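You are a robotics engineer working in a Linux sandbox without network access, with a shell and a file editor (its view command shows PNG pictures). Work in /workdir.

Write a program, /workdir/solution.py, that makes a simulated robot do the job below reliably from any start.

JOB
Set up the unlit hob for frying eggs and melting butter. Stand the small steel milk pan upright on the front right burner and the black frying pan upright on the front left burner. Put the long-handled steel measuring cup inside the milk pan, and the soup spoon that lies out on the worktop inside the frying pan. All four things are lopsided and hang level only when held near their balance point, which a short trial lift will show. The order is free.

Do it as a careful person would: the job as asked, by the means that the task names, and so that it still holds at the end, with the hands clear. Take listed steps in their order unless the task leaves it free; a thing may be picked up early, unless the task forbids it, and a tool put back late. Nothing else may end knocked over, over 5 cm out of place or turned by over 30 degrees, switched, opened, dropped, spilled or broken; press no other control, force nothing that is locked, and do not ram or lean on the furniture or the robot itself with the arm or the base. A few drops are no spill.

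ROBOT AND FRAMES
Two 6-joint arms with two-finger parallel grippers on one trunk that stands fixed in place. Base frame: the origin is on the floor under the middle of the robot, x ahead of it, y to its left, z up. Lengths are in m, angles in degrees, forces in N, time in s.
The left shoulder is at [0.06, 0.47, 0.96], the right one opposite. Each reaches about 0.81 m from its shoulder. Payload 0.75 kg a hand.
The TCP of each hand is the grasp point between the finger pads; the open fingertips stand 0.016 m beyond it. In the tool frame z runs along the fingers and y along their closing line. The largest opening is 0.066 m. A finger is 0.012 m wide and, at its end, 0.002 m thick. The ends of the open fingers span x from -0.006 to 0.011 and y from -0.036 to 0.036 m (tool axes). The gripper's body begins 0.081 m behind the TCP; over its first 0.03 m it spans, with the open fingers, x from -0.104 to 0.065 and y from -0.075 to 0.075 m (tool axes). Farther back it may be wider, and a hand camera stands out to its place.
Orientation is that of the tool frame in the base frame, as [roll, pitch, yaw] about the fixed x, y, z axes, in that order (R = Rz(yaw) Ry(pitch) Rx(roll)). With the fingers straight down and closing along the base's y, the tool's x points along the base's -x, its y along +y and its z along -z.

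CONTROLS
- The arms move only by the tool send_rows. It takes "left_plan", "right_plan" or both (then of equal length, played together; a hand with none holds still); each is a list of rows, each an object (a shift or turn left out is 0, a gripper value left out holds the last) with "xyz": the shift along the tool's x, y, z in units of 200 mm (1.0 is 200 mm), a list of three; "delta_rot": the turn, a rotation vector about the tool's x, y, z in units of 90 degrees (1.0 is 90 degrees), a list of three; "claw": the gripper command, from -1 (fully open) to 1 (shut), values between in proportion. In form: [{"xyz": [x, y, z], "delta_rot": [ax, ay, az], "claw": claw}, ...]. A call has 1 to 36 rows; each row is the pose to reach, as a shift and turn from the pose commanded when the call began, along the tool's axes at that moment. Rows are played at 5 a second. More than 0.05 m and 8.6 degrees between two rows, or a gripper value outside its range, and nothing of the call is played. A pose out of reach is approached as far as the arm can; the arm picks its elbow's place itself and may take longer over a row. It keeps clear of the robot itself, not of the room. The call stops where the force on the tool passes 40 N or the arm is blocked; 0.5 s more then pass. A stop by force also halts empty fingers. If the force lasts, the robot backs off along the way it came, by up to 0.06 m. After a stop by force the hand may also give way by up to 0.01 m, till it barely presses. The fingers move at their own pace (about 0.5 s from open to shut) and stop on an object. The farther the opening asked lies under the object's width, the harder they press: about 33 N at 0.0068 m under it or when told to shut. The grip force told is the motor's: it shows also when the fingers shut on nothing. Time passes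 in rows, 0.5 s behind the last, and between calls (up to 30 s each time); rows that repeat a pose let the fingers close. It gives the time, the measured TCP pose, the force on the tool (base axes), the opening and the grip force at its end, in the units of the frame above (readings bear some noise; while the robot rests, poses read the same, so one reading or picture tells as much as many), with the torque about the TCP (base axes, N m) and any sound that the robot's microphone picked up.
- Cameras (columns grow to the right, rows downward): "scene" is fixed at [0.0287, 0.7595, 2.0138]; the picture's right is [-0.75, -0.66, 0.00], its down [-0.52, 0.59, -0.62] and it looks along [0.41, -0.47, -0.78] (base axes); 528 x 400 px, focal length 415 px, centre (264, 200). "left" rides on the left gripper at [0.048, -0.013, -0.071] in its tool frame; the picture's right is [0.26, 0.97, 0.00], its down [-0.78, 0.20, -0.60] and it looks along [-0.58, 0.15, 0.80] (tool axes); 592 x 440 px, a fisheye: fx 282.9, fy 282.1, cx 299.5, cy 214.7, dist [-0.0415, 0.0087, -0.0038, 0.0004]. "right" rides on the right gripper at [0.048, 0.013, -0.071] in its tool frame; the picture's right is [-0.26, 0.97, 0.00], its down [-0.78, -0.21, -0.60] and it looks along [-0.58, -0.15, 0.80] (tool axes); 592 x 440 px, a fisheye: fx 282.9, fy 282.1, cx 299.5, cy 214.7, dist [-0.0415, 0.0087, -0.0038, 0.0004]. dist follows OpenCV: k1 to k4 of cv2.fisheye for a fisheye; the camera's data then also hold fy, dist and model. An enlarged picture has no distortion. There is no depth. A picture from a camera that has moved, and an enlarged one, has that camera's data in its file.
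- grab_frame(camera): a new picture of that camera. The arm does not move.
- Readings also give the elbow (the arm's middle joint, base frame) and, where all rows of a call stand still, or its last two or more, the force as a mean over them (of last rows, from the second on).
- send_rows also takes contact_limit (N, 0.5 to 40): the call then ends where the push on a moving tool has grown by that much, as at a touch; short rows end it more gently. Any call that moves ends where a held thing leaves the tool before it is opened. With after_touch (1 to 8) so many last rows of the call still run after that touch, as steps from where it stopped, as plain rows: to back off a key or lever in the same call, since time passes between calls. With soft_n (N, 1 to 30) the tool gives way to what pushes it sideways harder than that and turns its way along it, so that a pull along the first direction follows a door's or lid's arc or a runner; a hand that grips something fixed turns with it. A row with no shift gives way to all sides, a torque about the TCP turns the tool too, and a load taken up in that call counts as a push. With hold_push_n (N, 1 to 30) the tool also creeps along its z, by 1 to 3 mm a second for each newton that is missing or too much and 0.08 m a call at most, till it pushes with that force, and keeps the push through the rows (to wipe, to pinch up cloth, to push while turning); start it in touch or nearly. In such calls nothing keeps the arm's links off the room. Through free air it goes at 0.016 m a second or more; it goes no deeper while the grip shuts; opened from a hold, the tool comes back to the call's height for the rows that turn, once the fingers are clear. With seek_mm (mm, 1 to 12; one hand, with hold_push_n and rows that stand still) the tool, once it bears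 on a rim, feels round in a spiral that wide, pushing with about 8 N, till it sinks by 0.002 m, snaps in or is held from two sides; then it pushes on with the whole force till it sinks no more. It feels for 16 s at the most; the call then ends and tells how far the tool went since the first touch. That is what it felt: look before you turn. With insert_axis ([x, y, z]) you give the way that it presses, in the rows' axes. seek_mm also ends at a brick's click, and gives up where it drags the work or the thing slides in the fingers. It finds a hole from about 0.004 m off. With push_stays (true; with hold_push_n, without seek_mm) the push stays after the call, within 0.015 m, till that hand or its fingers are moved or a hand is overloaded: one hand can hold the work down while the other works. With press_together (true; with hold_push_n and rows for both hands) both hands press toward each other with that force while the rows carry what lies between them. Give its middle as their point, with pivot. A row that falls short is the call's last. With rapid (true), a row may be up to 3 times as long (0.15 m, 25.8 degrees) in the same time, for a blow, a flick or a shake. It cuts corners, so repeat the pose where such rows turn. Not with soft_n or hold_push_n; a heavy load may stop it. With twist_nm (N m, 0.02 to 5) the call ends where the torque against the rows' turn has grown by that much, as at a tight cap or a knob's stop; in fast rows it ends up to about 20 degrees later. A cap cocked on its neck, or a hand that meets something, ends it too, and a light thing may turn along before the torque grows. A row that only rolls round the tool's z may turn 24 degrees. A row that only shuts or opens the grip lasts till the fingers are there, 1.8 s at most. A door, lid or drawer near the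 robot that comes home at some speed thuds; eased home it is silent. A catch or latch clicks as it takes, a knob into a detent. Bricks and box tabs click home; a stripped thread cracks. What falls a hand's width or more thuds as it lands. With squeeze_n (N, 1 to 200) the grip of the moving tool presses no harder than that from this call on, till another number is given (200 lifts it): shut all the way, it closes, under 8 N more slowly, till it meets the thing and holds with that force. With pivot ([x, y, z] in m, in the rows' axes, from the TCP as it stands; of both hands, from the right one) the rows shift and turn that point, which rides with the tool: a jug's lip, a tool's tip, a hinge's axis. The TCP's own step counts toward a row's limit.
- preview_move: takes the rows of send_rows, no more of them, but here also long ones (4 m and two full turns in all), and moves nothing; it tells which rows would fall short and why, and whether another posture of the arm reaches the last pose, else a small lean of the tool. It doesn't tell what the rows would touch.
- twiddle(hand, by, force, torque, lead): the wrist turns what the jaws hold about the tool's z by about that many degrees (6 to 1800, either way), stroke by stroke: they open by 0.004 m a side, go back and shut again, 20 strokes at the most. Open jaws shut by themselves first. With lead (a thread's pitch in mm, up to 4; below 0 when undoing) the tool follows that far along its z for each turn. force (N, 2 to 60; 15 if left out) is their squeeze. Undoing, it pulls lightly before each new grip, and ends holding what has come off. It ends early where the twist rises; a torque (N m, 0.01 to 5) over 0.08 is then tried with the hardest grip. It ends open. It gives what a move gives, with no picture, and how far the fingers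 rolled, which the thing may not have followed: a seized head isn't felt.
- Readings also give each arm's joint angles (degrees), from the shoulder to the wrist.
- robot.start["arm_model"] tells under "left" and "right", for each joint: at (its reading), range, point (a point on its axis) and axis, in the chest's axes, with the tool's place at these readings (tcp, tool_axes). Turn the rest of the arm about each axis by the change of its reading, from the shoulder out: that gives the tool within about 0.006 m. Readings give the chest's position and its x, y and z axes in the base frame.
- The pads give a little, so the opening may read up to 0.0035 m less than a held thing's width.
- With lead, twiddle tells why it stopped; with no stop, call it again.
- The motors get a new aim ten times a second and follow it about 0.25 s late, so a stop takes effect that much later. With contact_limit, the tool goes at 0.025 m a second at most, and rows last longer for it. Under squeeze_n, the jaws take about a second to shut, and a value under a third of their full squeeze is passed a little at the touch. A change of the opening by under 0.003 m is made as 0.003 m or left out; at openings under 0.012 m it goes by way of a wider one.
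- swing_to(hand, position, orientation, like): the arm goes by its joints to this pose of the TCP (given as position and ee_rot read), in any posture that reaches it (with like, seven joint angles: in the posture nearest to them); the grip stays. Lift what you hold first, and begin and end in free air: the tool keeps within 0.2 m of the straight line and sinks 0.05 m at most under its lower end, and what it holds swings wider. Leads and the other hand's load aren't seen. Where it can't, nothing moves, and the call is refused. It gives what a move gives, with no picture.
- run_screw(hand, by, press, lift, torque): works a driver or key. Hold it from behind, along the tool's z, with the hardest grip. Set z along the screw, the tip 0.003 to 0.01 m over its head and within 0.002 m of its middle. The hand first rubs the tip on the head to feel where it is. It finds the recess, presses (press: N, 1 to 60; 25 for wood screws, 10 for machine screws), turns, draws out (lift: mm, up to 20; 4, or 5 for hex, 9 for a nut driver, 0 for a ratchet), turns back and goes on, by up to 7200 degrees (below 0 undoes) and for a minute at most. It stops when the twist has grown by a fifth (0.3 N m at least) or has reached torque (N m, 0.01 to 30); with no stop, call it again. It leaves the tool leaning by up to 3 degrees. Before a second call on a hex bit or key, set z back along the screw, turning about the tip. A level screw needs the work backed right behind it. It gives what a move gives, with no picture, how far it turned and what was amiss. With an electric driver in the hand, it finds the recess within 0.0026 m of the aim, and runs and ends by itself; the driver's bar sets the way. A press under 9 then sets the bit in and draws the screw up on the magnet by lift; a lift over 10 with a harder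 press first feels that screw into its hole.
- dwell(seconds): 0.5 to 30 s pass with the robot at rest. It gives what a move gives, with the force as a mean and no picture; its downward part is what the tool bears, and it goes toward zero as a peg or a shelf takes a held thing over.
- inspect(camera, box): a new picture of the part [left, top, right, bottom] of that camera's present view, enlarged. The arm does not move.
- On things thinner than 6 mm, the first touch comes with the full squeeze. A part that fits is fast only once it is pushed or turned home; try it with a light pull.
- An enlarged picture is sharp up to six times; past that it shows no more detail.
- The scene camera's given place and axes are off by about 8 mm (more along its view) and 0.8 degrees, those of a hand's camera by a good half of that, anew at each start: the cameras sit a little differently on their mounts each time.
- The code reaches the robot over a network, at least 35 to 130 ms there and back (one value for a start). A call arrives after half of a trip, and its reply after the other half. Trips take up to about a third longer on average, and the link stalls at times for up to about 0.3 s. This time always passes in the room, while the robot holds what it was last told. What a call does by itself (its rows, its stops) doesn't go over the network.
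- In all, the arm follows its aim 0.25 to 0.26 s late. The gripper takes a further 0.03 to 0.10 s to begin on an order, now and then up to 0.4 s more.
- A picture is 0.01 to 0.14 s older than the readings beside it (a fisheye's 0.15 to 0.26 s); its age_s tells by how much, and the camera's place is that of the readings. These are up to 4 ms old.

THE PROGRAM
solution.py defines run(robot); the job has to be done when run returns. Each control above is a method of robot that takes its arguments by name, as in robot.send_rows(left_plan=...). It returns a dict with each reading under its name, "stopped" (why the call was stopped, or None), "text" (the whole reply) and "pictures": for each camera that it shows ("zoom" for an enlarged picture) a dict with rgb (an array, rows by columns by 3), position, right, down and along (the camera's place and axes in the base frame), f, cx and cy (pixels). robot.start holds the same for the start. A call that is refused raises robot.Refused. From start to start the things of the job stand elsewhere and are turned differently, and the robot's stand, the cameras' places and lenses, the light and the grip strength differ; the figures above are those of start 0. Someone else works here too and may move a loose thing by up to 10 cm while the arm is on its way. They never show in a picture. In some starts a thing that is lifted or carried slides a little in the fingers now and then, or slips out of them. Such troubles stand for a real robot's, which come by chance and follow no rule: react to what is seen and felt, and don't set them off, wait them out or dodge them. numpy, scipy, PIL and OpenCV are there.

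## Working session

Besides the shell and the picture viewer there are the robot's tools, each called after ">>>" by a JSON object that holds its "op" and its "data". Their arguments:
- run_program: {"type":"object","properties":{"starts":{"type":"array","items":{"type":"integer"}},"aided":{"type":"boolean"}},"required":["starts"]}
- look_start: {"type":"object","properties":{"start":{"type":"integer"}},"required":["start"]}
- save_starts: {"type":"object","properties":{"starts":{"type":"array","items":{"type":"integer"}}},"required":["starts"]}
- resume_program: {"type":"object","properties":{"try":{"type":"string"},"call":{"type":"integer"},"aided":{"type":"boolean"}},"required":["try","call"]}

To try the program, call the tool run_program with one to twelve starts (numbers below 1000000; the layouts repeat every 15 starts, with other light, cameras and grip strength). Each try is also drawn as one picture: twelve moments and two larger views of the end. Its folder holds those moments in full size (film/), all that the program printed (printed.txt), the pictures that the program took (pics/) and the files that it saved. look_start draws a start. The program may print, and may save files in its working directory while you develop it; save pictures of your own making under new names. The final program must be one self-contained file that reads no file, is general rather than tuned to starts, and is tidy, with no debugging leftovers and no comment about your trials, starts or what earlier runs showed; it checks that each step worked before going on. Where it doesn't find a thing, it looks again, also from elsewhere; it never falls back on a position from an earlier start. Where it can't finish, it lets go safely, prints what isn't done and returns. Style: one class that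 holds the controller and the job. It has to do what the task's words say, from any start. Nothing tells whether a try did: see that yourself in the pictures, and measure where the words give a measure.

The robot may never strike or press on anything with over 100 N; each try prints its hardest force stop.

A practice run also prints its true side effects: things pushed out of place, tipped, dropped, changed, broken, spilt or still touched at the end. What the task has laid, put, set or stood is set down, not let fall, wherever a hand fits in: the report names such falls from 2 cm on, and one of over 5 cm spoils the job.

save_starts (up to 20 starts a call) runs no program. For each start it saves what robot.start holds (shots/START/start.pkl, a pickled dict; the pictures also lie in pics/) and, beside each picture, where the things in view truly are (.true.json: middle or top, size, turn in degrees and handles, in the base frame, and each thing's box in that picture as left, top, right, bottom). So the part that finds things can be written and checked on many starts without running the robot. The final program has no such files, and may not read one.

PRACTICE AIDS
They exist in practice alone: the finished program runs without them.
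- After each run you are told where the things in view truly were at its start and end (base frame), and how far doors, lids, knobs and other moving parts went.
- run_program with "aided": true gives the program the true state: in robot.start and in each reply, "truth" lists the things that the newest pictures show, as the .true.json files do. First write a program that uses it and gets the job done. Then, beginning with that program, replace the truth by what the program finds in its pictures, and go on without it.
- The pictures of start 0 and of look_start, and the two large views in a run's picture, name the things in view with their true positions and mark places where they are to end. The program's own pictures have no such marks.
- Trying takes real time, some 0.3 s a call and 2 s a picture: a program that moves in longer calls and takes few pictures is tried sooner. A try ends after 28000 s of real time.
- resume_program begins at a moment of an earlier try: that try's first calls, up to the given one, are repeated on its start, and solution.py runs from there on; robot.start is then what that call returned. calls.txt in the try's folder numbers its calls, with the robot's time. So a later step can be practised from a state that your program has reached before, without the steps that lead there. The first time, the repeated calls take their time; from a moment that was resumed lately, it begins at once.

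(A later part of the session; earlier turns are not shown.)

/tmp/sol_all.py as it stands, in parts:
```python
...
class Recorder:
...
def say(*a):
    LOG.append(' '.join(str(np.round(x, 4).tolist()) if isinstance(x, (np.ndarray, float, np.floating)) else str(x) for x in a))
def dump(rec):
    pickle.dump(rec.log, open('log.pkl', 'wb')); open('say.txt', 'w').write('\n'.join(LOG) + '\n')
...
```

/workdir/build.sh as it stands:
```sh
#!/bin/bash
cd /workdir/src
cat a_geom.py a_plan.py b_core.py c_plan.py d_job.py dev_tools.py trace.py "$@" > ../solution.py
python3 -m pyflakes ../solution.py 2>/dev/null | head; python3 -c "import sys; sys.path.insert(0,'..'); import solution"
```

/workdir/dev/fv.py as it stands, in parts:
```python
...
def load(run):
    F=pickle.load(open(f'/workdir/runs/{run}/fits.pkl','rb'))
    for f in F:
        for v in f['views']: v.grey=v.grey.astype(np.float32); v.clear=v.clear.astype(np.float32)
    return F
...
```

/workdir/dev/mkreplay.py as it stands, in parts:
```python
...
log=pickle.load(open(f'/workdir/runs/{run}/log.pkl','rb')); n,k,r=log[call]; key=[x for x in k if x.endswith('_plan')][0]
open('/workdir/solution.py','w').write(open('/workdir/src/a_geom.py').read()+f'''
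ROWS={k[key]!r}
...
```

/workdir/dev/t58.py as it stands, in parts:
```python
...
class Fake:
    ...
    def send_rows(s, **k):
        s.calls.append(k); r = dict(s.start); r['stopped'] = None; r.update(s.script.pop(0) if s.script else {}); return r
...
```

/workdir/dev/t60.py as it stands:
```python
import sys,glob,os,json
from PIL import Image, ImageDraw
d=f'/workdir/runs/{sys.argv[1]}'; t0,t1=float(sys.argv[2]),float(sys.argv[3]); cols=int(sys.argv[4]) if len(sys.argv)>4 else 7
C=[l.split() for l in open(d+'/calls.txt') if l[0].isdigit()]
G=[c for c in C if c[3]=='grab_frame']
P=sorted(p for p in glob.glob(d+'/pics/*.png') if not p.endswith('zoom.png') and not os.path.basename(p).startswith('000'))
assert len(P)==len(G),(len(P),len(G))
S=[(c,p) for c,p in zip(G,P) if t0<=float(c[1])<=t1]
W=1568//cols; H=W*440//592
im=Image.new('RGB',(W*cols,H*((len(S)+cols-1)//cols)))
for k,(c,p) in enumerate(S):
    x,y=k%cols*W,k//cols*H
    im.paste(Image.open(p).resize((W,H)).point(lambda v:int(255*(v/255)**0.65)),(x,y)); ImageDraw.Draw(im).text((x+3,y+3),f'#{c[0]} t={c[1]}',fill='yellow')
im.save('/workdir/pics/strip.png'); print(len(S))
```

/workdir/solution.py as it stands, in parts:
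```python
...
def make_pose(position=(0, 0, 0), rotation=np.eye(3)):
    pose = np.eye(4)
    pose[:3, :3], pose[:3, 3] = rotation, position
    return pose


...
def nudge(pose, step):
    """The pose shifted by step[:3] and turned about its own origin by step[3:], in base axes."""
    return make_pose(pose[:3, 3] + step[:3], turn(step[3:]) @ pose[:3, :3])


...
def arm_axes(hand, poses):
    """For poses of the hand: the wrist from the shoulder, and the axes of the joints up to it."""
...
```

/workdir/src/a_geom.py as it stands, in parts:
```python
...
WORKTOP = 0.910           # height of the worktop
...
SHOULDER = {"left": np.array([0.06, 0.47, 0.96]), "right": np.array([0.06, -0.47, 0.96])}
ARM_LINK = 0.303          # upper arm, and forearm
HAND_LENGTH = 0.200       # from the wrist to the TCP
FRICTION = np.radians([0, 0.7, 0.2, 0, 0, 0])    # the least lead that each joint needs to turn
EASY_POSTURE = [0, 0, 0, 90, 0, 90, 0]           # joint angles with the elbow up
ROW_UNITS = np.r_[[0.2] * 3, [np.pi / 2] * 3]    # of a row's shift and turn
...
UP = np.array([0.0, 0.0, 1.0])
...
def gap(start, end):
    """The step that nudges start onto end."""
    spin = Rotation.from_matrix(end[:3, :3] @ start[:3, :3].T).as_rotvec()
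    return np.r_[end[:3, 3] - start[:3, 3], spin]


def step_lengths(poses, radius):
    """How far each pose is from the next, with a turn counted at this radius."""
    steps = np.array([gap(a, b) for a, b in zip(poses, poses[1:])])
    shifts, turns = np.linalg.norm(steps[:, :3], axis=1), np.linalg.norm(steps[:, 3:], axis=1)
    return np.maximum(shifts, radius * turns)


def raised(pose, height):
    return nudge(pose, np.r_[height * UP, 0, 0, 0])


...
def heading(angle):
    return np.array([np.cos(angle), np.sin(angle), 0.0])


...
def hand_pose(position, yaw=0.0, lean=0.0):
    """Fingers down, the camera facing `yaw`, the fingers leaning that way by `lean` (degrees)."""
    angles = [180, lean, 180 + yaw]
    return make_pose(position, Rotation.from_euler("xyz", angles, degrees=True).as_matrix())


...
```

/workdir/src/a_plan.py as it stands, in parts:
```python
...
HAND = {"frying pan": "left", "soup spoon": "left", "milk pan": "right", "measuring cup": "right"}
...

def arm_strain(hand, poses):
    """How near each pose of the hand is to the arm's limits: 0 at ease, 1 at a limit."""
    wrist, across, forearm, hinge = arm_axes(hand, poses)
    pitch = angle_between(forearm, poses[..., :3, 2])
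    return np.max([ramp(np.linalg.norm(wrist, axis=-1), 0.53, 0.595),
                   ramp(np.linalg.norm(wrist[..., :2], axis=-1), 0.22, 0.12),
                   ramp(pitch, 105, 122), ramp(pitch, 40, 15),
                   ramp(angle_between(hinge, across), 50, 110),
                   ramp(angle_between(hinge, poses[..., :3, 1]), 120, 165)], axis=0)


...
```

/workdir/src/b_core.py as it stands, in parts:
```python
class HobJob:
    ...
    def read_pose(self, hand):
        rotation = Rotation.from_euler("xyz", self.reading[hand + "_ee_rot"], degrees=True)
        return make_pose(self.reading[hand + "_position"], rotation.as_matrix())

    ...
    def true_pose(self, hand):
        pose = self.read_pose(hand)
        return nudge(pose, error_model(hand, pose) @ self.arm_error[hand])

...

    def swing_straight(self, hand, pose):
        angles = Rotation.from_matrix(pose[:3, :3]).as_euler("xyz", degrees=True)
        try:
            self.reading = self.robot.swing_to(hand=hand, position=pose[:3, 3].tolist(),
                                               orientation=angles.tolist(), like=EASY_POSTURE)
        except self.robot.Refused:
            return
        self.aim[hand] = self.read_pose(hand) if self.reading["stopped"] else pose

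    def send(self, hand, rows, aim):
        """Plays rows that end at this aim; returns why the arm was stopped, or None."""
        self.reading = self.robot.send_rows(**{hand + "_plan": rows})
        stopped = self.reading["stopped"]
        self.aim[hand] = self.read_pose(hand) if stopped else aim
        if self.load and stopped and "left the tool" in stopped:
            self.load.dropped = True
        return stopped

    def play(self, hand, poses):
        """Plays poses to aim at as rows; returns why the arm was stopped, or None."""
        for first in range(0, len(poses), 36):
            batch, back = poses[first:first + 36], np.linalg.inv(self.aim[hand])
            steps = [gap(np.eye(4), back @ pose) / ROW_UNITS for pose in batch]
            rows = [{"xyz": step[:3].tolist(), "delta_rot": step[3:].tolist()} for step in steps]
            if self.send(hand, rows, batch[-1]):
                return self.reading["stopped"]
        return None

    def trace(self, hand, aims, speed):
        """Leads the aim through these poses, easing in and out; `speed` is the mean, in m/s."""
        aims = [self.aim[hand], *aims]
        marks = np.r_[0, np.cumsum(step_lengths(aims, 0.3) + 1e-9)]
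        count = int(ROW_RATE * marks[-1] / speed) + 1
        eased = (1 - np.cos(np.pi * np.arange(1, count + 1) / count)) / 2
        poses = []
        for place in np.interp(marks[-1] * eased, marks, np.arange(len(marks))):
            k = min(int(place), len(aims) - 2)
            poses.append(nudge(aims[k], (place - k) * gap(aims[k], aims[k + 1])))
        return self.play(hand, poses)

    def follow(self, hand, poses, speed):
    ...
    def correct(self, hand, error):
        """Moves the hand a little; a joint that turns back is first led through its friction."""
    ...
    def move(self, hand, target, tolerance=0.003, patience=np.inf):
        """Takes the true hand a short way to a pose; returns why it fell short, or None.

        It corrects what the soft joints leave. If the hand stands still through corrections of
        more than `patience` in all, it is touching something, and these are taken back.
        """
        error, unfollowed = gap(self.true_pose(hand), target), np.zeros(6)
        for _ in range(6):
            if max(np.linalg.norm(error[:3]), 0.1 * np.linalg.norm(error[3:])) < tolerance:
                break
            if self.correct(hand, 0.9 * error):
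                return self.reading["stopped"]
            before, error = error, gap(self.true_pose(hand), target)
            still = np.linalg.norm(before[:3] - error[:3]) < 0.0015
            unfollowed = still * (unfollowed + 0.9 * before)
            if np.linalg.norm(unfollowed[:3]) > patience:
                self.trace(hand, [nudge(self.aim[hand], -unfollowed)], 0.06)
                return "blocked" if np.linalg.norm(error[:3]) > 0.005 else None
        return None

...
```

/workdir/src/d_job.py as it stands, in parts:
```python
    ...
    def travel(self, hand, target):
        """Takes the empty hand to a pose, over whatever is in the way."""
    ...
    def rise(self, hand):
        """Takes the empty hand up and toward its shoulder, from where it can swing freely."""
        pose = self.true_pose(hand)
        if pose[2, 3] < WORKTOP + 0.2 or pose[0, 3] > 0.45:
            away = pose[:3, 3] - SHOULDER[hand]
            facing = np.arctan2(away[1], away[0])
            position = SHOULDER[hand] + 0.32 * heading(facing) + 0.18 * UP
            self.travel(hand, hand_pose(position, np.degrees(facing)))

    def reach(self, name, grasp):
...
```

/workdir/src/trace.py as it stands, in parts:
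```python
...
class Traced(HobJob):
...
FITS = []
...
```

```bash
cd /workdir && md5sum solution.py && cat > dev/t61.py <<'EOF'
import pickle, glob, sys, re, numpy as np
sys.path.insert(0, '/workdir')
import solution as S
from scipy.spatial.transform import Rotation
def pose(r, h): return S.make_pose(r[h + '_position'], Rotation.from_euler('xyz', r[h + '_ee_rot'], degrees=True).as_matrix())
out = []
for f in sorted(glob.glob('/workdir/runs/0*/log.pkl')):
    if int(f.split('/')[-2][:3]) < int(sys.argv[1]): continue
    L = pickle.load(open(f, 'rb')); aim = {h: pose(L[0][2], h) for h in S.SIDE}; top = {h: (0, 0) for h in S.SIDE}; short = 0
    for k, (n, a, r) in enumerate(L[1:], 1):
        if n == 'swing_to': aim[a['hand']] = S.make_pose(a['position'], Rotation.from_euler('xyz', a['orientation'], degrees=True).as_matrix())
        if n == 'send_rows':
            h = 'left' if 'left_plan' in a else 'right'
            P = [aim[h] @ S.nudge(np.eye(4), np.r_[w.get('xyz', [0] * 3), w.get('delta_rot', [0] * 3)] * S.ROW_UNITS) for w in a[h + '_plan']]
            top[h] = max(top[h], (round(float(np.linalg.norm(S.arm_axes(h, np.array(P))[0], axis=-1).max()), 4), k))
            aim[h] = pose(r, h) if r['stopped'] else P[-1]
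            short += 'out of reach' in r['text']
    out.append((max(v[0] for v in top.values()), f.split('/')[-2], top, short))
for o in sorted(out, reverse=True)[:10]: print(o)
print(len(out), np.percentile([o[0] for o in out], [10, 50, 90]))
EOF
python3 dev/t61.py 14; sed -n '/#39[0-9] /p' runs/014_start52/say.txt | cut -c1-200
```

```text
d3defe41314d466ab0fcb46b75bda1a9  solution.py
(0.6058, '014_start45', {'left': (0.5862, 113), 'right': (0.6058, 213)}, 0)
(0.6028, '032_start62', {'left': (0.5401, 63), 'right': (0.6028, 256)}, 0)
(0.5817, '015_start52', {'left': (0.5579, 117), 'right': (0.5817, 213)}, 0)
(0.5807, '033_start7', {'left': (0.5426, 82), 'right': (0.5807, 211)}, 0)
(0.5781, '036_start82', {'left': (0.5568, 111), 'right': (0.5781, 190)}, 0)
(0.5776, '033_start10', {'left': (0.5383, 77), 'right': (0.5776, 256)}, 0)
(0.5775, '035_start82', {'left': (0.5761, 153), 'right': (0.5775, 234)}, 0)
(0.5754, '014_start51', {'left': (0.5754, 138), 'right': (0.5717, 203)}, 0)
(0.5745, '035_start78', {'left': (0.5745, 113), 'right': (0.5687, 198)}, 0)
(0.5739, '014_start48', {'left': (0.5739, 108), 'right': (0.5674, 192)}, 0)
41 [0.5192 0.5666 0.5781]
      play 1 #390 t 436 at [0.6195, -0.2471, 1.0237] lag [-1.3 -1.0 -5.9 | -0.2 0.9 -0.1] F [-9.4, -3.6, 4.0] open 0.0143 
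      play 1 #391 t 437 at [0.6191, -0.2472, 1.0234] lag [-0.9 -1.1 -7.6 | -0.3 1.1 -0.3] F [-9.6, -3.3, 5.4] open 0.0143 
      play 1 #392 t 437 at [0.619, -0.2473, 1.0234] lag [-0.5 -1.1 -9.2 | -0.5 1.3 -0.4] F [-0.3, 1.1, 10.0] open 0.0143 
  < set_down measuring cup ok [] #392 err [2.5, 0.2, -0.6] yaw -0.3 tilt 9.6/9 truth [0.612, -0.249, 0.999, 19.0, 0.96, 1.038] slide -3 droop [-1.0, -0.0, 1.0] cpu 0.1
  before opening milk pan [0.512, -0.258, 1.006] -177.0 tilt 0 #393 t 437 at [0.619, -0.2473, 1.0234] lag [-0.5 -1.1 -9.2 | -0.5 1.3 -0.4] F [-0.3, 1.1, 10.0] open 0.0143
  before opening measuring cup [0.612, -0.249, 0.999] 19.0 tilt 9 #393 t 437 at [0.619, -0.2473, 1.0234] lag [-0.5 -1.1 -9.2 | -0.5 1.3 -0.4] F [-0.3, 1.1, 10.0] open 0.0143
      grip 0.03 #394 t 439 at [0.619, -0.2475, 1.0234] lag [-0.5 -0.9 -9.2 | -0.3 1.4 -0.4] F [3.8, 0.8, 1.5] open 0.0301
      play 8 #395 t 442 at [0.5778, -0.2615, 1.0566] lag [-2.0 0.2 25.3 | 0.0 0.7 -0.2] F [16.9, 6.4, 1.4] open 0.0301 
  < track measuring cup ok [0.58] #397 err [2.9, 1.8, -0.2] yaw 0.7 tilt 6.3/8 truth [0.604, -0.252, 0.999, 18.0, 0.961, 1.037]  cpu 0.1
  < try_to_place measuring cup ok [] #397 err [2.9, 1.8, -0.2] yaw 0.7 tilt 6.3/8 truth [0.604, -0.252, 0.999, 18.0, 0.961, 1.037]  cpu 9.0
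      play 10 #398 t 444 at [0.3571, -0.353, 1.1408] lag [-0.3 2.5 24.5 | -0.4 1.8 -0.3] F [12.5, 4.7, 7.1] open 0.0301 
```

```bash
cd /workdir && cat > /tmp/peek.py <<'EOF'
def run(robot):
    print("\n".join(l for l in robot.start["text"].split("\n") if not l.startswith(("left", "chest", "right_elbow", "right_ft", "right_gripper", "right joints"))))
EOF
cp /tmp/peek.py solution.py; sed -n 1,21p src/a_plan.py; python3 dev/t60.py 037_start90 325 346 5
```

```text
# ---------------------------------------------------------------- reach, room and grasps

# What a hand or its load must keep off, in the hob's frame: x range, y range, top.
SUPPORTS = (-0.110, 0.335, -0.332, 0.332, GRATE - WORKTOP)
HOB_BLOCKS = np.array([
    SUPPORTS,
    (-0.175, 0.335, -0.345, 0.345, 0.009),      # the plate
    (-0.160, -0.110, -0.160, 0.160, 0.032)])    # the knobs
BACK_BLOCKS = np.array([
    (0.180, 0.600, 0.300, 1.300, 0.250),        # the back of the worktop, where tall things stand
    (0.120, 0.600, -1.300, -0.360, 0.250),
    (0.055, 0.600, -1.300, -0.620, 0.300),
    (0.335, 0.600, -1.300, 1.300, 1.000)])      # the wall

# The hand that handles each thing, and the pan that each small thing goes into.
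HAND = {"frying pan": "left", "soup spoon": "left", "milk pan": "right", "measuring cup": "right"}
HOLDER = {"soup spoon": "frying pan", "measuring cup": "milk pan"}
# How a small thing rests in its pan, as height and pitch: the cup's handle lies on the rim.
IN_PAN = {"soup spoon": (0.0, 0.0), "measuring cup": (0.0056, np.radians(9))}
10
```

View /workdir/pics/strip.png

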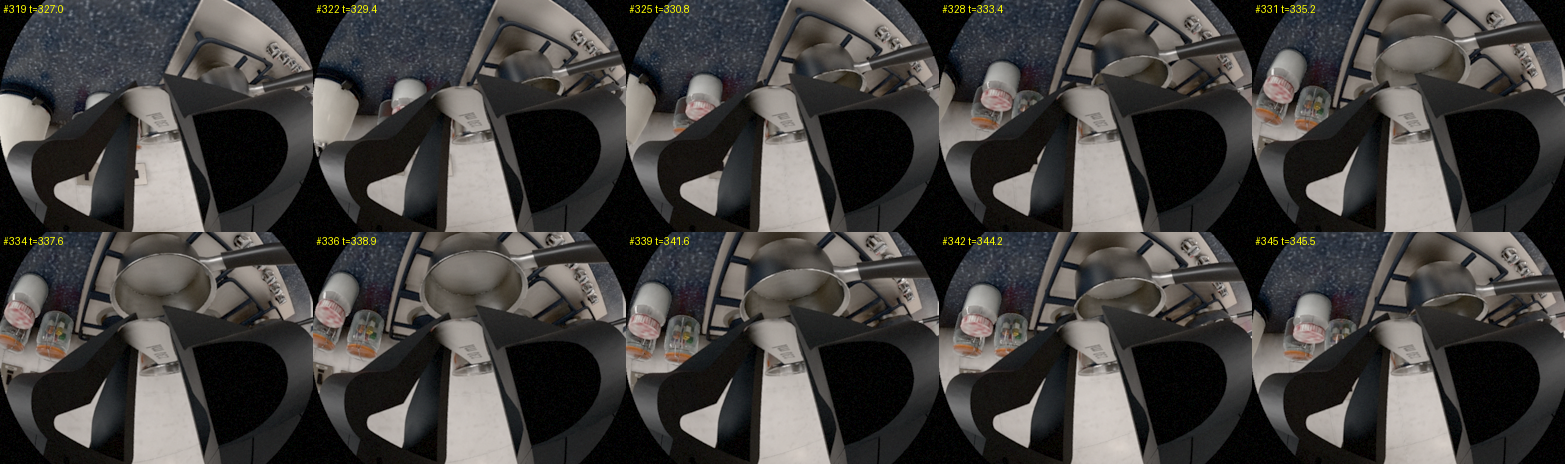

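>>> {"op": "resume_program", "data": {"try": "037_start90", "call": 186}}

```text
start 90: the program ran to its end; ended at 192 s after 0 calls; force stops 1, the hardest at 40 N; side effects: milk pan is still touched; picture: runs/043_start90/film.png
truly, at the start (base frame, m): milk pan middle [0.443, -0.463, 0.959], turned -172.0 degrees; front right burner top [0.635, -0.21, 0.957], turned -90.0 degrees; frying pan middle [0.584, 0.501, 0.948], turned 178.0 degrees; front left burner top [0.635, 0.24, 0.957], turned -90.0 degrees; measuring cup middle [0.433, -0.644, 0.936], turned 177.0 degrees; soup spoon middle [0.598, 0.754, 0.919], turned -107.0 degrees; front left burner knob middle [0.498, 0.147, 0.93], turned to 0.0 degrees (shut 0.0, open 180.0); back left burner knob middle [0.498, 0.081, 0.93], turned to 0.0 degrees (shut 0.0, open 180.0); middle burner knob middle [0.498, 0.015, 0.93], turned to 0.0 degrees (shut 0.0, open 180.0); oven function knob middle [0.366, 0.085, 0.812], turned to -0.0 degrees (shut 0.0, open 180.0); back right burner knob middle [0.498, -0.051, 0.93], turned to 0.0 degrees (shut 0.0, open 180.0); front right burner knob middle [0.498, -0.117, 0.93], turned to 0.0 degrees (shut 0.0, open 180.0); oven temperature knob middle [0.366, -0.105, 0.812], turned to -0.0 degrees (shut 0.0, open 290.0); front left burner cap middle [0.635, 0.24, 0.938], turned -90.0 degrees
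truly, at the end (base frame, m): milk pan middle [0.561, -0.209, 1.006], turned -177.0 degrees; front right burner top [0.635, -0.21, 0.957], turned -90.0 degrees; frying pan middle [0.557, 0.242, 0.995], turned 178.0 degrees; front left burner top [0.635, 0.24, 0.957], turned -90.0 degrees; measuring cup middle [0.433, -0.644, 0.936], turned 177.0 degrees; soup spoon middle [0.632, 0.242, 0.971], turned 146.0 degrees; front right burner cap middle [0.635, -0.21, 0.938], turned -90.0 degrees; right pan support middle [0.74, -0.208, 0.938], turned -90.0 degrees; back right burner cap middle [0.85, -0.21, 0.938], turned -90.0 degrees; sugar jar middle [0.79, -0.465, 0.957], turned -95.0 degrees; sweets jar clip middle [0.862, -0.39, 0.981], turned to -0.0 degrees (shut 0.0, open 80.0); wrapped sweet middle [0.899, -0.375, 0.941], turned 144.0 degrees; wrapped sweet middle [0.899, -0.405, 0.941], turned -144.0 degrees; middle burner knob middle [0.498, 0.015, 0.93], turned to 0.0 degrees (shut 0.0, open 180.0); middle pan support middle [0.761, 0.015, 0.938], turned -90.0 degrees; middle burner cap middle [0.76, 0.015, 0.938], turned -90.0 degrees
truly, parts that move: front left burner knob turns from 0 (shut) to 180 (open) degrees: 0 at the start, 0 to 0 on the way, 0 at the end; back left burner knob turns from 0 (shut) to 180 (open) degrees: 0 at the start, 0 to 0 on the way, 0 at the end; middle burner knob turns from 0 (shut) to 180 (open) degrees: 0 at the start, 0 to 0 on the way, 0 at the end; oven function knob turns from 0 (shut) to 180 (open) degrees: -0 at the start, -0 to -0 on the way, -0 at the end; back right burner knob turns from 0 (shut) to 180 (open) degrees: 0 at the start, 0 to 0 on the way, 0 at the end; front right burner knob turns from 0 (shut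) to 180 (open) degrees: 0 at the start, 0 to 0 on the way, 0 at the end; oven temperature knob turns from 0 (shut) to 290 (open) degrees: -0 at the start, -0 to -0 on the way, -0 at the end; kettle switch turns from 0 (shut) to 14 (open) degrees: -0 at the start, -0 to -0 on the way, -0 at the end
t: 192.4
right_position: [0.6202, -0.2702, 1.0016]
right_ee_rot: [-178.5, 22.3, 166.2]
right_contact_force: [26.5, 12.3, 10.2]
right_grip_width: 0.0042
right_joint angles: [24.5, 39.9, 0.0, 43.5, -15.0, 80.1, 39.1]
stops so far: 1, the hardest at 40 N
```

>>> {"op": "resume_program", "data": {"try": "037_start90", "call": 197}}

```text
start 90: the program ran to its end; ended at 214 s after 0 calls; force stops 0; side effects: none; picture: runs/044_start90/film.png
truly, at the start (base frame, m): milk pan middle [0.443, -0.463, 0.959], turned -172.0 degrees; front right burner top [0.635, -0.21, 0.957], turned -90.0 degrees; frying pan middle [0.584, 0.501, 0.948], turned 178.0 degrees; front left burner top [0.635, 0.24, 0.957], turned -90.0 degrees; measuring cup middle [0.433, -0.644, 0.936], turned 177.0 degrees; soup spoon middle [0.598, 0.754, 0.919], turned -107.0 degrees; front left burner knob middle [0.498, 0.147, 0.93], turned to 0.0 degrees (shut 0.0, open 180.0); back left burner knob middle [0.498, 0.081, 0.93], turned to 0.0 degrees (shut 0.0, open 180.0); middle burner knob middle [0.498, 0.015, 0.93], turned to 0.0 degrees (shut 0.0, open 180.0); oven function knob middle [0.366, 0.085, 0.812], turned to -0.0 degrees (shut 0.0, open 180.0); back right burner knob middle [0.498, -0.051, 0.93], turned to 0.0 degrees (shut 0.0, open 180.0); front right burner knob middle [0.498, -0.117, 0.93], turned to 0.0 degrees (shut 0.0, open 180.0); oven temperature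 knob middle [0.366, -0.105, 0.812], turned to -0.0 degrees (shut 0.0, open 290.0); front left burner cap middle [0.635, 0.24, 0.938], turned -90.0 degrees
truly, at the end (base frame, m): milk pan middle [0.558, -0.191, 1.006], turned 159.0 degrees; front right burner top [0.635, -0.21, 0.957], turned -90.0 degrees; frying pan middle [0.557, 0.242, 0.995], turned 178.0 degrees; front left burner top [0.635, 0.24, 0.957], turned -90.0 degrees; measuring cup middle [0.433, -0.644, 0.936], turned 177.0 degrees; soup spoon middle [0.632, 0.242, 0.971], turned 146.0 degrees; oven temperature knob middle [0.366, -0.105, 0.812], turned to -0.0 degrees (shut 0.0, open 290.0); oven function knob middle [0.366, 0.085, 0.812], turned to -0.0 degrees (shut 0.0, open 180.0); back right burner knob middle [0.498, -0.051, 0.93], turned to 0.0 degrees (shut 0.0, open 180.0); middle burner knob middle [0.498, 0.015, 0.93], turned to 0.0 degrees (shut 0.0, open 180.0); front right burner knob middle [0.498, -0.117, 0.93], turned to 0.0 degrees (shut 0.0, open 180.0); back left burner knob middle [0.498, 0.081, 0.93], turned to 0.0 degrees (shut 0.0, open 180.0); front left burner knob middle [0.498, 0.147, 0.93], turned to 0.0 degrees (shut 0.0, open 180.0); checked tea towel middle [0.325, -0.094, 0.6], its own corners [[0.32, -0.01, 0.434], [0.33, -0.161, 0.425], [0.338, -0.174, 0.547], [0.339, -0.017, 0.542]], 9% lying open; floral tea towel middle [0.324, 0.057, 0.597], its own corners [[0.319, 0.123, 0.419], [0.32, 0.0, 0.418], [0.342, -0.004, 0.554], [0.347, 0.118, 0.553]], 9% lying open; front right burner cap middle [0.635, -0.21, 0.938], turned -90.0 degrees
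truly, parts that move: front left burner knob turns from 0 (shut) to 180 (open) degrees: 0 at the start, 0 to 0 on the way, 0 at the end; back left burner knob turns from 0 (shut) to 180 (open) degrees: 0 at the start, 0 to 0 on the way, 0 at the end; middle burner knob turns from 0 (shut) to 180 (open) degrees: 0 at the start, 0 to 0 on the way, 0 at the end; oven function knob turns from 0 (shut) to 180 (open) degrees: -0 at the start, -0 to -0 on the way, -0 at the end; back right burner knob turns from 0 (shut) to 180 (open) degrees: 0 at the start, 0 to 0 on the way, 0 at the end; front right burner knob turns from 0 (shut) to 180 (open) degrees: 0 at the start, 0 to 0 on the way, 0 at the end; oven temperature knob turns from 0 (shut) to 290 (open) degrees: -0 at the start, -0 to -0 on the way, -0 at the end; sweets jar clip turns from 0 (shut) to 80 (open) degrees: -0 at the start, -0 to -0 on the way, -0 at the end
t: 214.0
right_position: [0.285, -0.0384, 0.9766]
right_ee_rot: [-168.5, 20.4, -179.5]
right_contact_force: [-2.2, -6.7, 1.4]
right_grip_width: 0.038
right_joint angles: [71.6, 29.0, 0.0, 67.4, -22.8, 88.5, 74.7]
stops so far: 1, the hardest at 40 N
```

>>> {"op": "resume_program", "data": {"try": "037_start90", "call": 181}}

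```text
start 90: the program ran to its end; ended at 188 s after 0 calls; force stops 1, the hardest at 40 N; side effects: milk pan is still touched; picture: runs/045_start90/film.png
truly, at the start (base frame, m): milk pan middle [0.443, -0.463, 0.959], turned -172.0 degrees; front right burner top [0.635, -0.21, 0.957], turned -90.0 degrees; frying pan middle [0.584, 0.501, 0.948], turned 178.0 degrees; front left burner top [0.635, 0.24, 0.957], turned -90.0 degrees; measuring cup middle [0.433, -0.644, 0.936], turned 177.0 degrees; soup spoon middle [0.598, 0.754, 0.919], turned -107.0 degrees; front left burner knob middle [0.498, 0.147, 0.93], turned to 0.0 degrees (shut 0.0, open 180.0); back left burner knob middle [0.498, 0.081, 0.93], turned to 0.0 degrees (shut 0.0, open 180.0); middle burner knob middle [0.498, 0.015, 0.93], turned to 0.0 degrees (shut 0.0, open 180.0); oven function knob middle [0.366, 0.085, 0.812], turned to -0.0 degrees (shut 0.0, open 180.0); back right burner knob middle [0.498, -0.051, 0.93], turned to 0.0 degrees (shut 0.0, open 180.0); front right burner knob middle [0.498, -0.117, 0.93], turned to 0.0 degrees (shut 0.0, open 180.0); oven temperature knob middle [0.366, -0.105, 0.812], turned to -0.0 degrees (shut 0.0, open 290.0); front left burner cap middle [0.635, 0.24, 0.938], turned -90.0 degrees
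truly, at the end (base frame, m): milk pan middle [0.56, -0.21, 1.018], turned -176.0 degrees; front right burner top [0.635, -0.21, 0.957], turned -90.0 degrees; frying pan middle [0.557, 0.242, 0.995], turned 178.0 degrees; front left burner top [0.635, 0.24, 0.957], turned -90.0 degrees; measuring cup middle [0.433, -0.644, 0.936], turned 177.0 degrees; soup spoon middle [0.632, 0.242, 0.971], turned 146.0 degrees; front right burner cap middle [0.635, -0.21, 0.938], turned -90.0 degrees; right pan support middle [0.74, -0.208, 0.938], turned -90.0 degrees; back right burner cap middle [0.85, -0.21, 0.938], turned -90.0 degrees; back right burner knob middle [0.498, -0.051, 0.93], turned to 0.0 degrees (shut 0.0, open 180.0); sugar jar middle [0.79, -0.465, 0.957], turned -95.0 degrees; sweets jar clip middle [0.862, -0.39, 0.981], turned to -0.0 degrees (shut 0.0, open 80.0); wrapped sweet middle [0.899, -0.375, 0.941], turned 144.0 degrees; wrapped sweet middle [0.899, -0.405, 0.941], turned -144.0 degrees; middle burner knob middle [0.498, 0.015, 0.93], turned to 0.0 degrees (shut 0.0, open 180.0); sweets jar lid middle [0.92, -0.39, 1.024], turned to -0.0 degrees (shut 0.0, open 125.0)
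truly, parts that move: front left burner knob turns from 0 (shut) to 180 (open) degrees: 0 at the start, 0 to 0 on the way, 0 at the end; back left burner knob turns from 0 (shut) to 180 (open) degrees: 0 at the start, 0 to 0 on the way, 0 at the end; middle burner knob turns from 0 (shut) to 180 (open) degrees: 0 at the start, 0 to 0 on the way, 0 at the end; oven function knob turns from 0 (shut) to 180 (open) degrees: -0 at the start, -0 to -0 on the way, -0 at the end; back right burner knob turns from 0 (shut) to 180 (open) degrees: 0 at the start, 0 to 0 on the way, 0 at the end; front right burner knob turns from 0 (shut) to 180 (open) degrees: 0 at the start, 0 to 0 on the way, 0 at the end; oven temperature knob turns from 0 (shut) to 290 (open) degrees: -0 at the start, -0 to -0 on the way, -0 at the end; kettle switch turns from 0 (shut) to 14 (open) degrees: -0 at the start, -0 to -0 on the way, -0 at the end
t: 188.4
right_position: [0.6207, -0.2703, 1.013]
right_ee_rot: [-178.0, 22.1, 166.6]
right_contact_force: [4.5, 1.5, 0.1]
right_grip_width: 0.0042
right_joint angles: [24.6, 41.2, 0.0, 38.8, -15.0, 83.7, 37.8]
stops so far: 1, the hardest at 40 N
stopped in row 3 (right hand): the force on the tool passed its limit at 40 N (the readings are from after the stop); the commanded pose is now the measured one
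```

```bash
cd /workdir && grep -n "def step_lengths" -A6 src/a_geom.py && grep -n "def unit" -A3 src/a_geom.py && python3 - <<'EOF'
def sub(path, old, new):
    s = open(path).read(); assert s.count(old) == 1, (path, old); open(path, 'w').write(s.replace(old, new))

sub('src/a_geom.py', '''HAND_LENGTH = 0.200 ''', '''STRETCH = 0.598           # the farthest that the wrist is sent from the shoulder
HAND_LENGTH = 0.200 ''')
sub('src/a_plan.py', '''def arm_strain(hand, poses):
''', '''def within_reach(hand, pose):
    """The pose, drawn level toward the shoulder as far as the arm would be overstretched."""
    x, y, z = arm_axes(hand, pose)[0]
    excess = max(np.hypot(x, y) - np.sqrt(max(STRETCH ** 2 - z ** 2, 0)), 0)
    return make_pose(-excess * heading(np.arctan2(y, x))) @ pose


def arm_strain(hand, poses):
''')
s = open('src/b_core.py').read()
a, b = s.index('    def swing_straight'), s.index('    def trace(')
s = s[:a] + '''    def swing_straight(self, hand, pose):
        angles = Rotation.from_matrix(pose[:3, :3]).as_euler("xyz", degrees=True)
        try:
            self.reading = self.robot.swing_to(hand=hand, position=pose[:3, 3].tolist(),
                                               orientation=angles.tolist(), like=EASY_POSTURE)
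        except self.robot.Refused:
            return
        self.check_move(hand, pose)

    def check_move(self, hand, aim):
        """Returns why the last move ended short of its aim, or None; the next one begins there."""
        stopped, pose = self.reading["stopped"], self.read_pose(hand)
        if "out of reach" in self.reading["text"] or step_lengths([pose, aim], 0.3)[0] > 0.07:
            stopped = stopped or "fell short"
        self.aim[hand] = pose if stopped else aim
        if self.load and stopped and "left the tool" in stopped:
            self.load.dropped = True
        return stopped

    def send(self, hand, rows, aim):
        self.reading = self.robot.send_rows(**{hand + "_plan": rows})
        return self.check_move(hand, aim)

    def play(self, hand, poses):
        """Plays poses to aim at as rows; returns why the arm was stopped, or None."""
        for first in range(0, len(poses), 36):
            batch, back = poses[first:first + 36], np.linalg.inv(self.aim[hand])
            steps = [gap(np.eye(4), back @ pose) / ROW_UNITS for pose in batch]
            rows = [{"xyz": step[:3].tolist(), "delta_rot": step[3:].tolist()} for step in steps]
            stopped = self.send(hand, rows, batch[-1])
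            if stopped:
                return stopped
        return None

''' + s[b:]
open('src/b_core.py', 'w').write(s)
sub('src/b_core.py', '''        return self.play(hand, poses)
''', '''        return self.play(hand, [within_reach(hand, pose) for pose in poses])
''')
sub('src/b_core.py', '''            if self.correct(hand, 0.9 * error):
                return self.reading["stopped"]
''', '''            stopped = self.correct(hand, 0.9 * error)
            if stopped:
                return stopped
''')
sub('src/d_job.py', '''        pose = self.true_pose(hand)
        if pose[2, 3] < WORKTOP + 0.2 or pose[0, 3] > 0.45:
            away = pose[:3, 3] - SHOULDER[hand]
            facing = np.arctan2(away[1], away[0])
            position = SHOULDER[hand] + 0.32 * heading(facing) + 0.18 * UP
            self.travel(hand, hand_pose(position, np.degrees(facing)))
''', '''        for _ in range(3):
            x, y, z = self.true_pose(hand)[:3, 3]
            if z > WORKTOP + 0.2 and x < 0.45:
                break
            facing = np.arctan2(y - SHOULDER[hand][1], x - SHOULDER[hand][0])
            position = SHOULDER[hand] + 0.32 * heading(facing) + 0.18 * UP
            self.travel(hand, hand_pose(position, np.degrees(facing)))
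''')
EOF
cat > src/prov_far.py <<'EOF'

class Provoked(Traced):
    """Doubts every pan once after it was set down, and sends the hand out of reach once."""
    doubted = set()
    def confirm(s, name, views):
        if name not in s.doubted and name == 'milk pan':
            s.doubted.add(name); s.in_doubt.add(name); say('PROVOKE doubt', name)
            hand = HAND[name]
            say('PROVOKE out of reach', s.play(hand, [raised(s.aim[hand], 0.02 * k) for k in range(1, 9)]))
            return False
        return Traced.confirm(s, name, views)
def run(robot):
    rec = Recorder(robot)
    try: Provoked(rec).run()
    except Exception: print(traceback.format_exc()[-900:]); say(traceback.format_exc())
    finally: dump(rec); pickle.dump(FITS, open('fits.pkl', 'wb'))
EOF
./build.sh prov_far.py; awk 'length > 100' src/a_geom.py src/a_plan.py src/b_core.py src/c_plan.py src/d_job.py | wc -l
python3 - <<'EOF'
import pickle, glob, sys, numpy as np
sys.path.insert(0, '/workdir')
import solution as S
from scipy.spatial.transform import Rotation
def pose(r, h): return S.make_pose(r[h + '_position'], Rotation.from_euler('xyz', r[h + '_ee_rot'], degrees=True).as_matrix())
top = []
for f in sorted(glob.glob('/workdir/runs/0*/log.pkl')):
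    if int(f.split('/')[-2][:3]) < 14: continue
    L = pickle.load(open(f, 'rb')); aim = {h: pose(L[0][2], h) for h in S.SIDE}
    for k, (n, a, r) in enumerate(L[1:], 1):
        if n == 'swing_to':
            h = a['hand']; aim[h] = S.make_pose(a['position'], Rotation.from_euler('xyz', a['orientation'], degrees=True).as_matrix())
        elif n == 'send_rows':
            h = 'left' if 'left_plan' in a else 'right'; w = a[h + '_plan'][-1]
            aim[h] = aim[h] @ S.nudge(np.eye(4), np.r_[w.get('xyz', [0] * 3), w.get('delta_rot', [0] * 3)] * S.ROW_UNITS)
        else: continue
        if r['stopped']: aim[h] = pose(r, h)
        top.append((round(float(S.step_lengths([pose(r, h), aim[h]], 0.3)[0]), 4), n, f.split('/')[-2], k))
print(sorted(top)[-4:])
EOF
```

```text
112:def step_lengths(poses, radius):
113-    """How far each pose is from the next, with a turn counted at this radius."""
114-    steps = np.array([gap(a, b) for a, b in zip(poses, poses[1:])])
115-    shifts, turns = np.linalg.norm(steps[:, :3], axis=1), np.linalg.norm(steps[:, 3:], axis=1)
116-    return np.maximum(shifts, radius * turns)
117-
118-
128:def unit(vectors):
129-    return vectors / (np.linalg.norm(vectors, axis=-1, keepdims=True) + 1e-12)
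130-
131-
0
[(0.0347, 'send_rows', '014_start45', 42), (0.0397, 'send_rows', '014_start45', 43), (0.0424, 'send_rows', '014_start45', 47), (0.0425, 'send_rows', '014_start45', 44)]
```

>>> {"op": "run_program", "data": {"starts": [90], "aided": true}}

```text
start 90: the program ran to its end; ended at 261 s after 286 calls; force stops 0; side effects: none; picture: runs/046_start90/film.png
truly, at the start (base frame, m): milk pan middle [0.443, -0.463, 0.959], turned -172.0 degrees; front right burner top [0.635, -0.21, 0.957], turned -90.0 degrees; frying pan middle [0.584, 0.501, 0.948], turned 178.0 degrees; front left burner top [0.635, 0.24, 0.957], turned -90.0 degrees; measuring cup middle [0.433, -0.644, 0.936], turned 177.0 degrees; soup spoon middle [0.598, 0.754, 0.919], turned -107.0 degrees; front left burner knob middle [0.498, 0.147, 0.93], turned to 0.0 degrees (shut 0.0, open 180.0); back left burner knob middle [0.498, 0.081, 0.93], turned to 0.0 degrees (shut 0.0, open 180.0); middle burner knob middle [0.498, 0.015, 0.93], turned to 0.0 degrees (shut 0.0, open 180.0); oven function knob middle [0.366, 0.085, 0.812], turned to -0.0 degrees (shut 0.0, open 180.0); back right burner knob middle [0.498, -0.051, 0.93], turned to 0.0 degrees (shut 0.0, open 180.0); front right burner knob middle [0.498, -0.117, 0.93], turned to 0.0 degrees (shut 0.0, open 180.0); oven temperature knob middle [0.366, -0.105, 0.812], turned to -0.0 degrees (shut 0.0, open 290.0); front left burner cap middle [0.635, 0.24, 0.938], turned -90.0 degrees
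truly, at the end (base frame, m): milk pan middle [0.561, -0.209, 1.006], turned -179.0 degrees; frying pan middle [0.557, 0.243, 0.995], turned 176.0 degrees; front left burner top [0.635, 0.24, 0.957], turned -90.0 degrees; measuring cup middle [0.608, -0.237, 1.0], turned -135.0 degrees; soup spoon middle [0.631, 0.24, 0.971], turned 146.0 degrees
truly, parts that move: front left burner knob turns from 0 (shut) to 180 (open) degrees: 0 at the start, 0 to 0 on the way, 0 at the end; back left burner knob turns from 0 (shut) to 180 (open) degrees: 0 at the start, 0 to 0 on the way, 0 at the end; middle burner knob turns from 0 (shut) to 180 (open) degrees: 0 at the start, 0 to 0 on the way, 0 at the end; oven function knob turns from 0 (shut) to 180 (open) degrees: -0 at the start, -0 to -0 on the way, -0 at the end; back right burner knob turns from 0 (shut) to 180 (open) degrees: 0 at the start, 0 to 0 on the way, 0 at the end; front right burner knob turns from 0 (shut) to 180 (open) degrees: 0 at the start, 0 to 0 on the way, 0 at the end; oven temperature knob turns from 0 (shut) to 290 (open) degrees: -0 at the start, -0 to -0 on the way, -0 at the end; kettle switch turns from 0 (shut) to 14 (open) degrees: -0 at the start, -0 to -0 on the way, -0 at the end
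STOP 192.7 fell short
```

```bash
cd /workdir && n=$(grep -n "PROVOKE doubt" runs/046_start90/say.txt | cut -d: -f1); sed -n "$((n-19)),$((n+20))p" runs/046_start90/say.txt | cut -c1-190; python3 dev/t61.py 46
```

```text
  < firmly_held milk pan ok [0.33, 0.24, 0.31, 0.17, 0.22, 0.35, 0.22, 0.13, -0.06, 0.13, 0.1, 0.06, 0.06] #177 err [-0.7, 2.7, -2.9] yaw -1.4 tilt 2.3/4 truth [0.513, -0.316, 1.034, -177.0,
      play 4 #178 t 178 at [0.5906, -0.3336, 1.0293] lag [2.8 1.2 12.3 | 0.4 -1.7 -0.2] F [-22.3, -8.4, -12.5] open 0.0042 
  < firmly_held milk pan ok [0.38, 0.25, 0.41, 0.09, 0.3, 0.16, 0.06, 0.04, -0.05, 0.26, 0.01, 0.08, -0.03] #180 err [-1.1, 3.0, -1.9] yaw -0.9 tilt 0.4/2 truth [0.526, -0.281, 1.035, -176.0
      play 3 #181 t 180 at [0.6053, -0.3002, 1.0248] lag [2.2 0.9 14.7 | 0.7 -1.6 -0.4] F [-25.3, -10.9, -13.3] open 0.0042 
  < firmly_held milk pan ok [0.36, 0.36, 0.43, 0.29, 0.28, 0.33, 0.24, 0.22, -0.05, 0.02, 0.04, 0.04, -0.05] #183 err [-0.6, 3.0, -2.3] yaw -0.5 tilt 0.3/2 truth [0.542, -0.246, 1.03, -178.0
      play 3 #184 t 182 at [0.6217, -0.2662, 1.0269] lag [0.4 0.9 15.4 | 0.8 -1.9 -0.4] F [-30.4, -15.4, -14.6] open 0.0042 
  < firmly_held milk pan ok [0.42, 0.36, 0.43, 0.21, 0.3, 0.35, 0.37, 0.22, -0.01, 0.3, 0.14, 0.05, 0.05] #186 err [-1.3, 2.2, -2.1] yaw -1.2 tilt 0.6/2 truth [0.561, -0.21, 1.033, -179.0, 0
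  < carry milk pan ok [] #186 err [-1.3, 2.2, -2.1] yaw -1.2 tilt 0.6/2 truth [0.561, -0.21, 1.033, -179.0, 0.978, 1.087] slide 2 droop [-2.0, -2.0, -0.0] cpu 6.8
 > set_down milk pan
      play 3 #187 t 184 at [0.6243, -0.2638, 1.0042] lag [-3.4 -1.2 38.9 | 1.5 -3.7 -0.2] F [36.9, 15.9, 4.5] open 0.0042 
      play 1 #188 t 185 at [0.622, -0.2647, 1.0026] lag [-2.3 -0.8 36.1 | 1.3 -3.6 -0.0] F [34.1, 13.9, 4.8] open 0.0040 
      play 1 #189 t 186 at [0.6216, -0.2645, 1.0027] lag [-2.6 -1.3 35.9 | 1.5 -3.6 0.1] F [33.4, 15.4, 5.7] open 0.0040 
      play 1 #190 t 187 at [0.6214, -0.2644, 1.0023] lag [-2.0 -1.5 33.4 | 1.4 -3.3 0.3] F [33.3, 14.1, 6.4] open 0.0040 
      play 1 #191 t 188 at [0.6217, -0.2644, 1.002] lag [-1.8 -1.7 31.2 | 1.3 -2.9 0.1] F [31.6, 14.1, 6.3] open 0.0040 
  < set_down milk pan ok [] #191 err [-0.6, 1.8, -1.2] yaw -0.0 tilt 0.6/1 truth [0.56, -0.208, 1.006, -180.0, 0.955, 1.057] slide 2 droop [-2.0, -2.0, -0.0] cpu 0.0
  before opening milk pan [0.56, -0.208, 1.006] -180.0 tilt 1 #192 t 188 at [0.6217, -0.2644, 1.002] lag [-1.8 -1.7 31.2 | 1.3 -2.9 0.1] F [31.6, 14.1, 6.3] open 0.0040
  before opening measuring cup [0.433, -0.644, 0.936] 177.0 tilt 0 #192 t 188 at [0.6217, -0.2644, 1.002] lag [-1.8 -1.7 31.2 | 1.3 -2.9 0.1] F [31.6, 14.1, 6.3] open 0.0040
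      grip 0.028 #193 t 190 at [0.6219, -0.2644, 1.0019] lag [-2.0 -1.7 31.3 | 1.3 -2.8 0.1] F [8.4, 4.2, 4.1] open 0.0279
      play 6 #194 t 192 at [0.6001, -0.2544, 1.0605] lag [-3.2 -2.0 32.2 | 1.3 -3.1 0.3] F [-1.5, -0.4, -9.1] open 0.0279 
PROVOKE doubt milk pan
      play 8 #197 t 193 at [0.5957, -0.2565, 1.1096] lag [0.0 0.0 0.0 | 0.0 0.0 0.0] F [-12.2, -6.6, -5.1] open 0.0279 fell short
PROVOKE out of reach fell short
  < try_to_place milk pan FAIL [] #197 err [-1.6, 2.8, -1.2] yaw -1.0 tilt 0.6/0 truth [0.561, -0.209, 1.006, -179.0, 0.957, 1.055]  cpu 8.4
 > look_for milk pan
      grip 0.066 #198 t 195 at [0.5981, -0.255, 1.0973] lag [-2.4 -1.5 12.2 | 0.5 -1.0 -0.1] F [4.1, 1.7, -4.0] open 0.0659
      play 6 #199 t 196 at [0.4549, -0.2006, 1.1097] lag [-4.5 -0.6 12.5 | 1.1 -0.6 -0.0] F [20.2, 13.6, 10.1] open 0.0659 
    fix 6 [3.5 -2.3 -0.7 | 0.0 -0.6 -0.7] mount [-7.7 1.9 11.0 | -0.2 -0.4 -0.1]
      play 11 #201 t 200 at [0.5016, -0.3035, 1.1228] lag [1.9 0.3 -0.2 | 0.2 0.2 0.1] F [-16.2, -4.0, -10.2] open 0.0659 
    fix 7 [-1.2 2.7 0.1 | -0.1 0.2 -0.7] mount [-8.7 2.3 10.4 | -0.2 -0.4 -0.1]
  < search milk pan ok [[0.23, 0.18, 0.17], [0.66, 0.29, 0.26]] #203 err [-1.6, 1.4, -0.0] yaw -0.5 tilt 0.0/0 truth [0.561, -0.209, 1.006, -179.0, 0.957, 1.055]  cpu 1.7
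  < look_for milk pan ok [] #203 err [-1.6, 1.4, -0.0] yaw -0.5 tilt 0.0/0 truth [0.561, -0.209, 1.006, -179.0, 0.957, 1.055]  cpu 2.5
 > try_to_place measuring cup
PLAN measuring cup r 0.100 az    0 tilt 35 yaw  178>-134 cost 2.57
 > reach measuring cup
      grip 0.038 #204 t 203 at [0.5005, -0.3031, 1.1223] lag [2.0 0.4 -0.4 | 0.3 0.0 -0.3] F [-19.2, -4.9, -13.2] open 0.0380
      play 15 #205 t 207 at [0.3439, -0.6358, 1.0265] lag [-2.2 1.7 -1.4 | -0.3 0.3 -0.7] F [2.2, -2.4, 7.8] open 0.0380 
      play 2 #206 t 208 at [0.3415, -0.6327, 1.0102] lag [-2.8 1.3 0.1 | -0.6 0.5 -0.3] F [2.0, -5.8, 4.6] open 0.0380 
      play 1 #207 t 209 at [0.3407, -0.6327, 1.0091] lag [-1.8 0.0 3.8 | -1.0 0.1 -0.1] F [1.7, 0.5, -2.1] open 0.0380 
      play 1 #208 t 210 at [0.34, -0.6332, 1.0094] lag [-0.2 -0.7 7.1 | -1.0 -0.3 -0.5] F [-0.2, 2.3, -6.4] open 0.0380 
      play 1 #209 t 210 at [0.3419, -0.6342, 1.0126] lag [-0.5 -0.5 7.3 | -1.1 -0.5 -0.2] F [-0.8, 2.1, -7.1] open 0.0380 
(0.6916, '046_start90', {'left': (0.5841, 120), 'right': (0.6916, 198)}, 1)
1 [0.6916 0.6916 0.6916]
```

```bash
cd /workdir && python3 - <<'EOF'
import pickle, sys, numpy as np
sys.path.insert(0, '/workdir')
import solution as S
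from scipy.spatial.transform import Rotation
np.set_printoptions(precision=4, suppress=True, linewidth=200)
def pose(r, h): return S.make_pose(r[h + '_position'], Rotation.from_euler('xyz', r[h + '_ee_rot'], degrees=True).as_matrix())
L = pickle.load(open('runs/046_start90/log.pkl', 'rb')); aim = {h: pose(L[0][2], h) for h in S.SIDE}
for k, (n, a, r) in enumerate(L[1:199], 1):
    if n == 'swing_to': aim[a['hand']] = S.make_pose(a['position'], Rotation.from_euler('xyz', a['orientation'], degrees=True).as_matrix())
    if n == 'send_rows':
        h = 'left' if 'left_plan' in a else 'right'
        P = [aim[h] @ S.nudge(np.eye(4), np.r_[w.get('xyz', [0] * 3), w.get('delta_rot', [0] * 3)] * S.ROW_UNITS) for w in a[h + '_plan']]
        aim[h] = P[-1]
        if k >= 181:
            print(k, r['t'], 'aim', P[-1][:3, 3], 'dist', np.linalg.norm(S.arm_axes(h, np.array(P))[0], axis=-1)[-3:], 'read', r[h + '_position'], np.linalg.norm(S.arm_axes(h, pose(r, h))[0]).round(4), r[h + '_joint angles'])
            if k == 187: print([p[:3, 3] for p in P]); print([l for l in r['text'].split('\n') if not l.startswith(('left', 'chest', 'right_'))])
EOF
```

```text
181 180.0 aim [ 0.6042 -0.307   1.0379] dist [0.5481 0.5605 0.5669] read [0.602, -0.3079, 1.0232] 0.5635 [21.7, 31.3, 0.0, 54.3, -14.7, 77.5, 37.0]
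184 182.2 aim [ 0.6189 -0.2731  1.0406] dist [0.5734 0.5868 0.5937] read [0.6185, -0.274, 1.0252] 0.5928 [24.5, 42.0, 0.0, 35.0, -15.4, 87.3, 38.9]
187 184.4 aim [ 0.6177 -0.2729  1.0415] dist [0.5939 0.591  0.5877] read [0.6211, -0.2717, 1.0026] 0.5879 [24.6, 42.1, 0.0, 39.2, -15.7, 83.7, 40.1]
[array([ 0.6182, -0.2734,  1.0476]), array([ 0.6176, -0.2733,  1.0485]), array([ 0.6177, -0.2729,  1.0415])]
['t: 184.4', "right joints allow a turn about the tool's z of: [130.0, -210.0]"]
188 185.2 aim [ 0.6165 -0.2734  1.0371] dist [0.5831] read [0.6188, -0.2726, 1.001] 0.5833 [24.7, 40.4, 0.0, 42.7, -15.8, 81.4, 40.9]
189 186.1 aim [ 0.6158 -0.2738  1.037 ] dist [0.5811] read [0.6184, -0.2725, 1.0011] 0.582 [24.8, 40.0, 0.0, 43.5, -16.1, 80.8, 41.1]
190 186.8 aim [ 0.6162 -0.2739  1.0341] dist [0.58] read [0.6182, -0.2724, 1.0007] 0.5808 [24.8, 39.6, 0.0, 44.3, -16.2, 80.2, 41.3]
191 187.6 aim [ 0.6167 -0.2741  1.0315] dist [0.5797] read [0.6185, -0.2724, 1.0003] 0.5797 [24.8, 39.2, 0.0, 45.2, -16.2, 79.3, 41.3]
193 189.8 aim [ 0.6167 -0.2741  1.0315] dist [0.5797 0.5797 0.5797] read [0.6187, -0.2724, 1.0002] 0.5794 [24.8, 39.2, 0.0, 45.2, -16.2, 79.2, 41.3]
194 191.6 aim [ 0.5939 -0.2641  1.0911] dist [0.5903 0.5931 0.5941] read [0.5971, -0.2621, 1.0589] 0.5925 [26.8, 38.3, 0.0, 35.3, -16.4, 90.4, 40.2]
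197 192.7 aim [ 0.5939 -0.2641  1.2511] dist [0.665  0.6782 0.6916] read [0.5927, -0.264, 1.1078] 0.6054 [26.8, 43.7, 0.0, 15.5, -16.8, 101.9, 36.7]
198 194.6 aim [ 0.5939 -0.2641  1.2511] dist [0.6916 0.6916] read [0.5951, -0.2625, 1.0956] 0.6047 [26.8, 43.7, 0.0, 17.8, -16.6, 100.7, 37.0]
```

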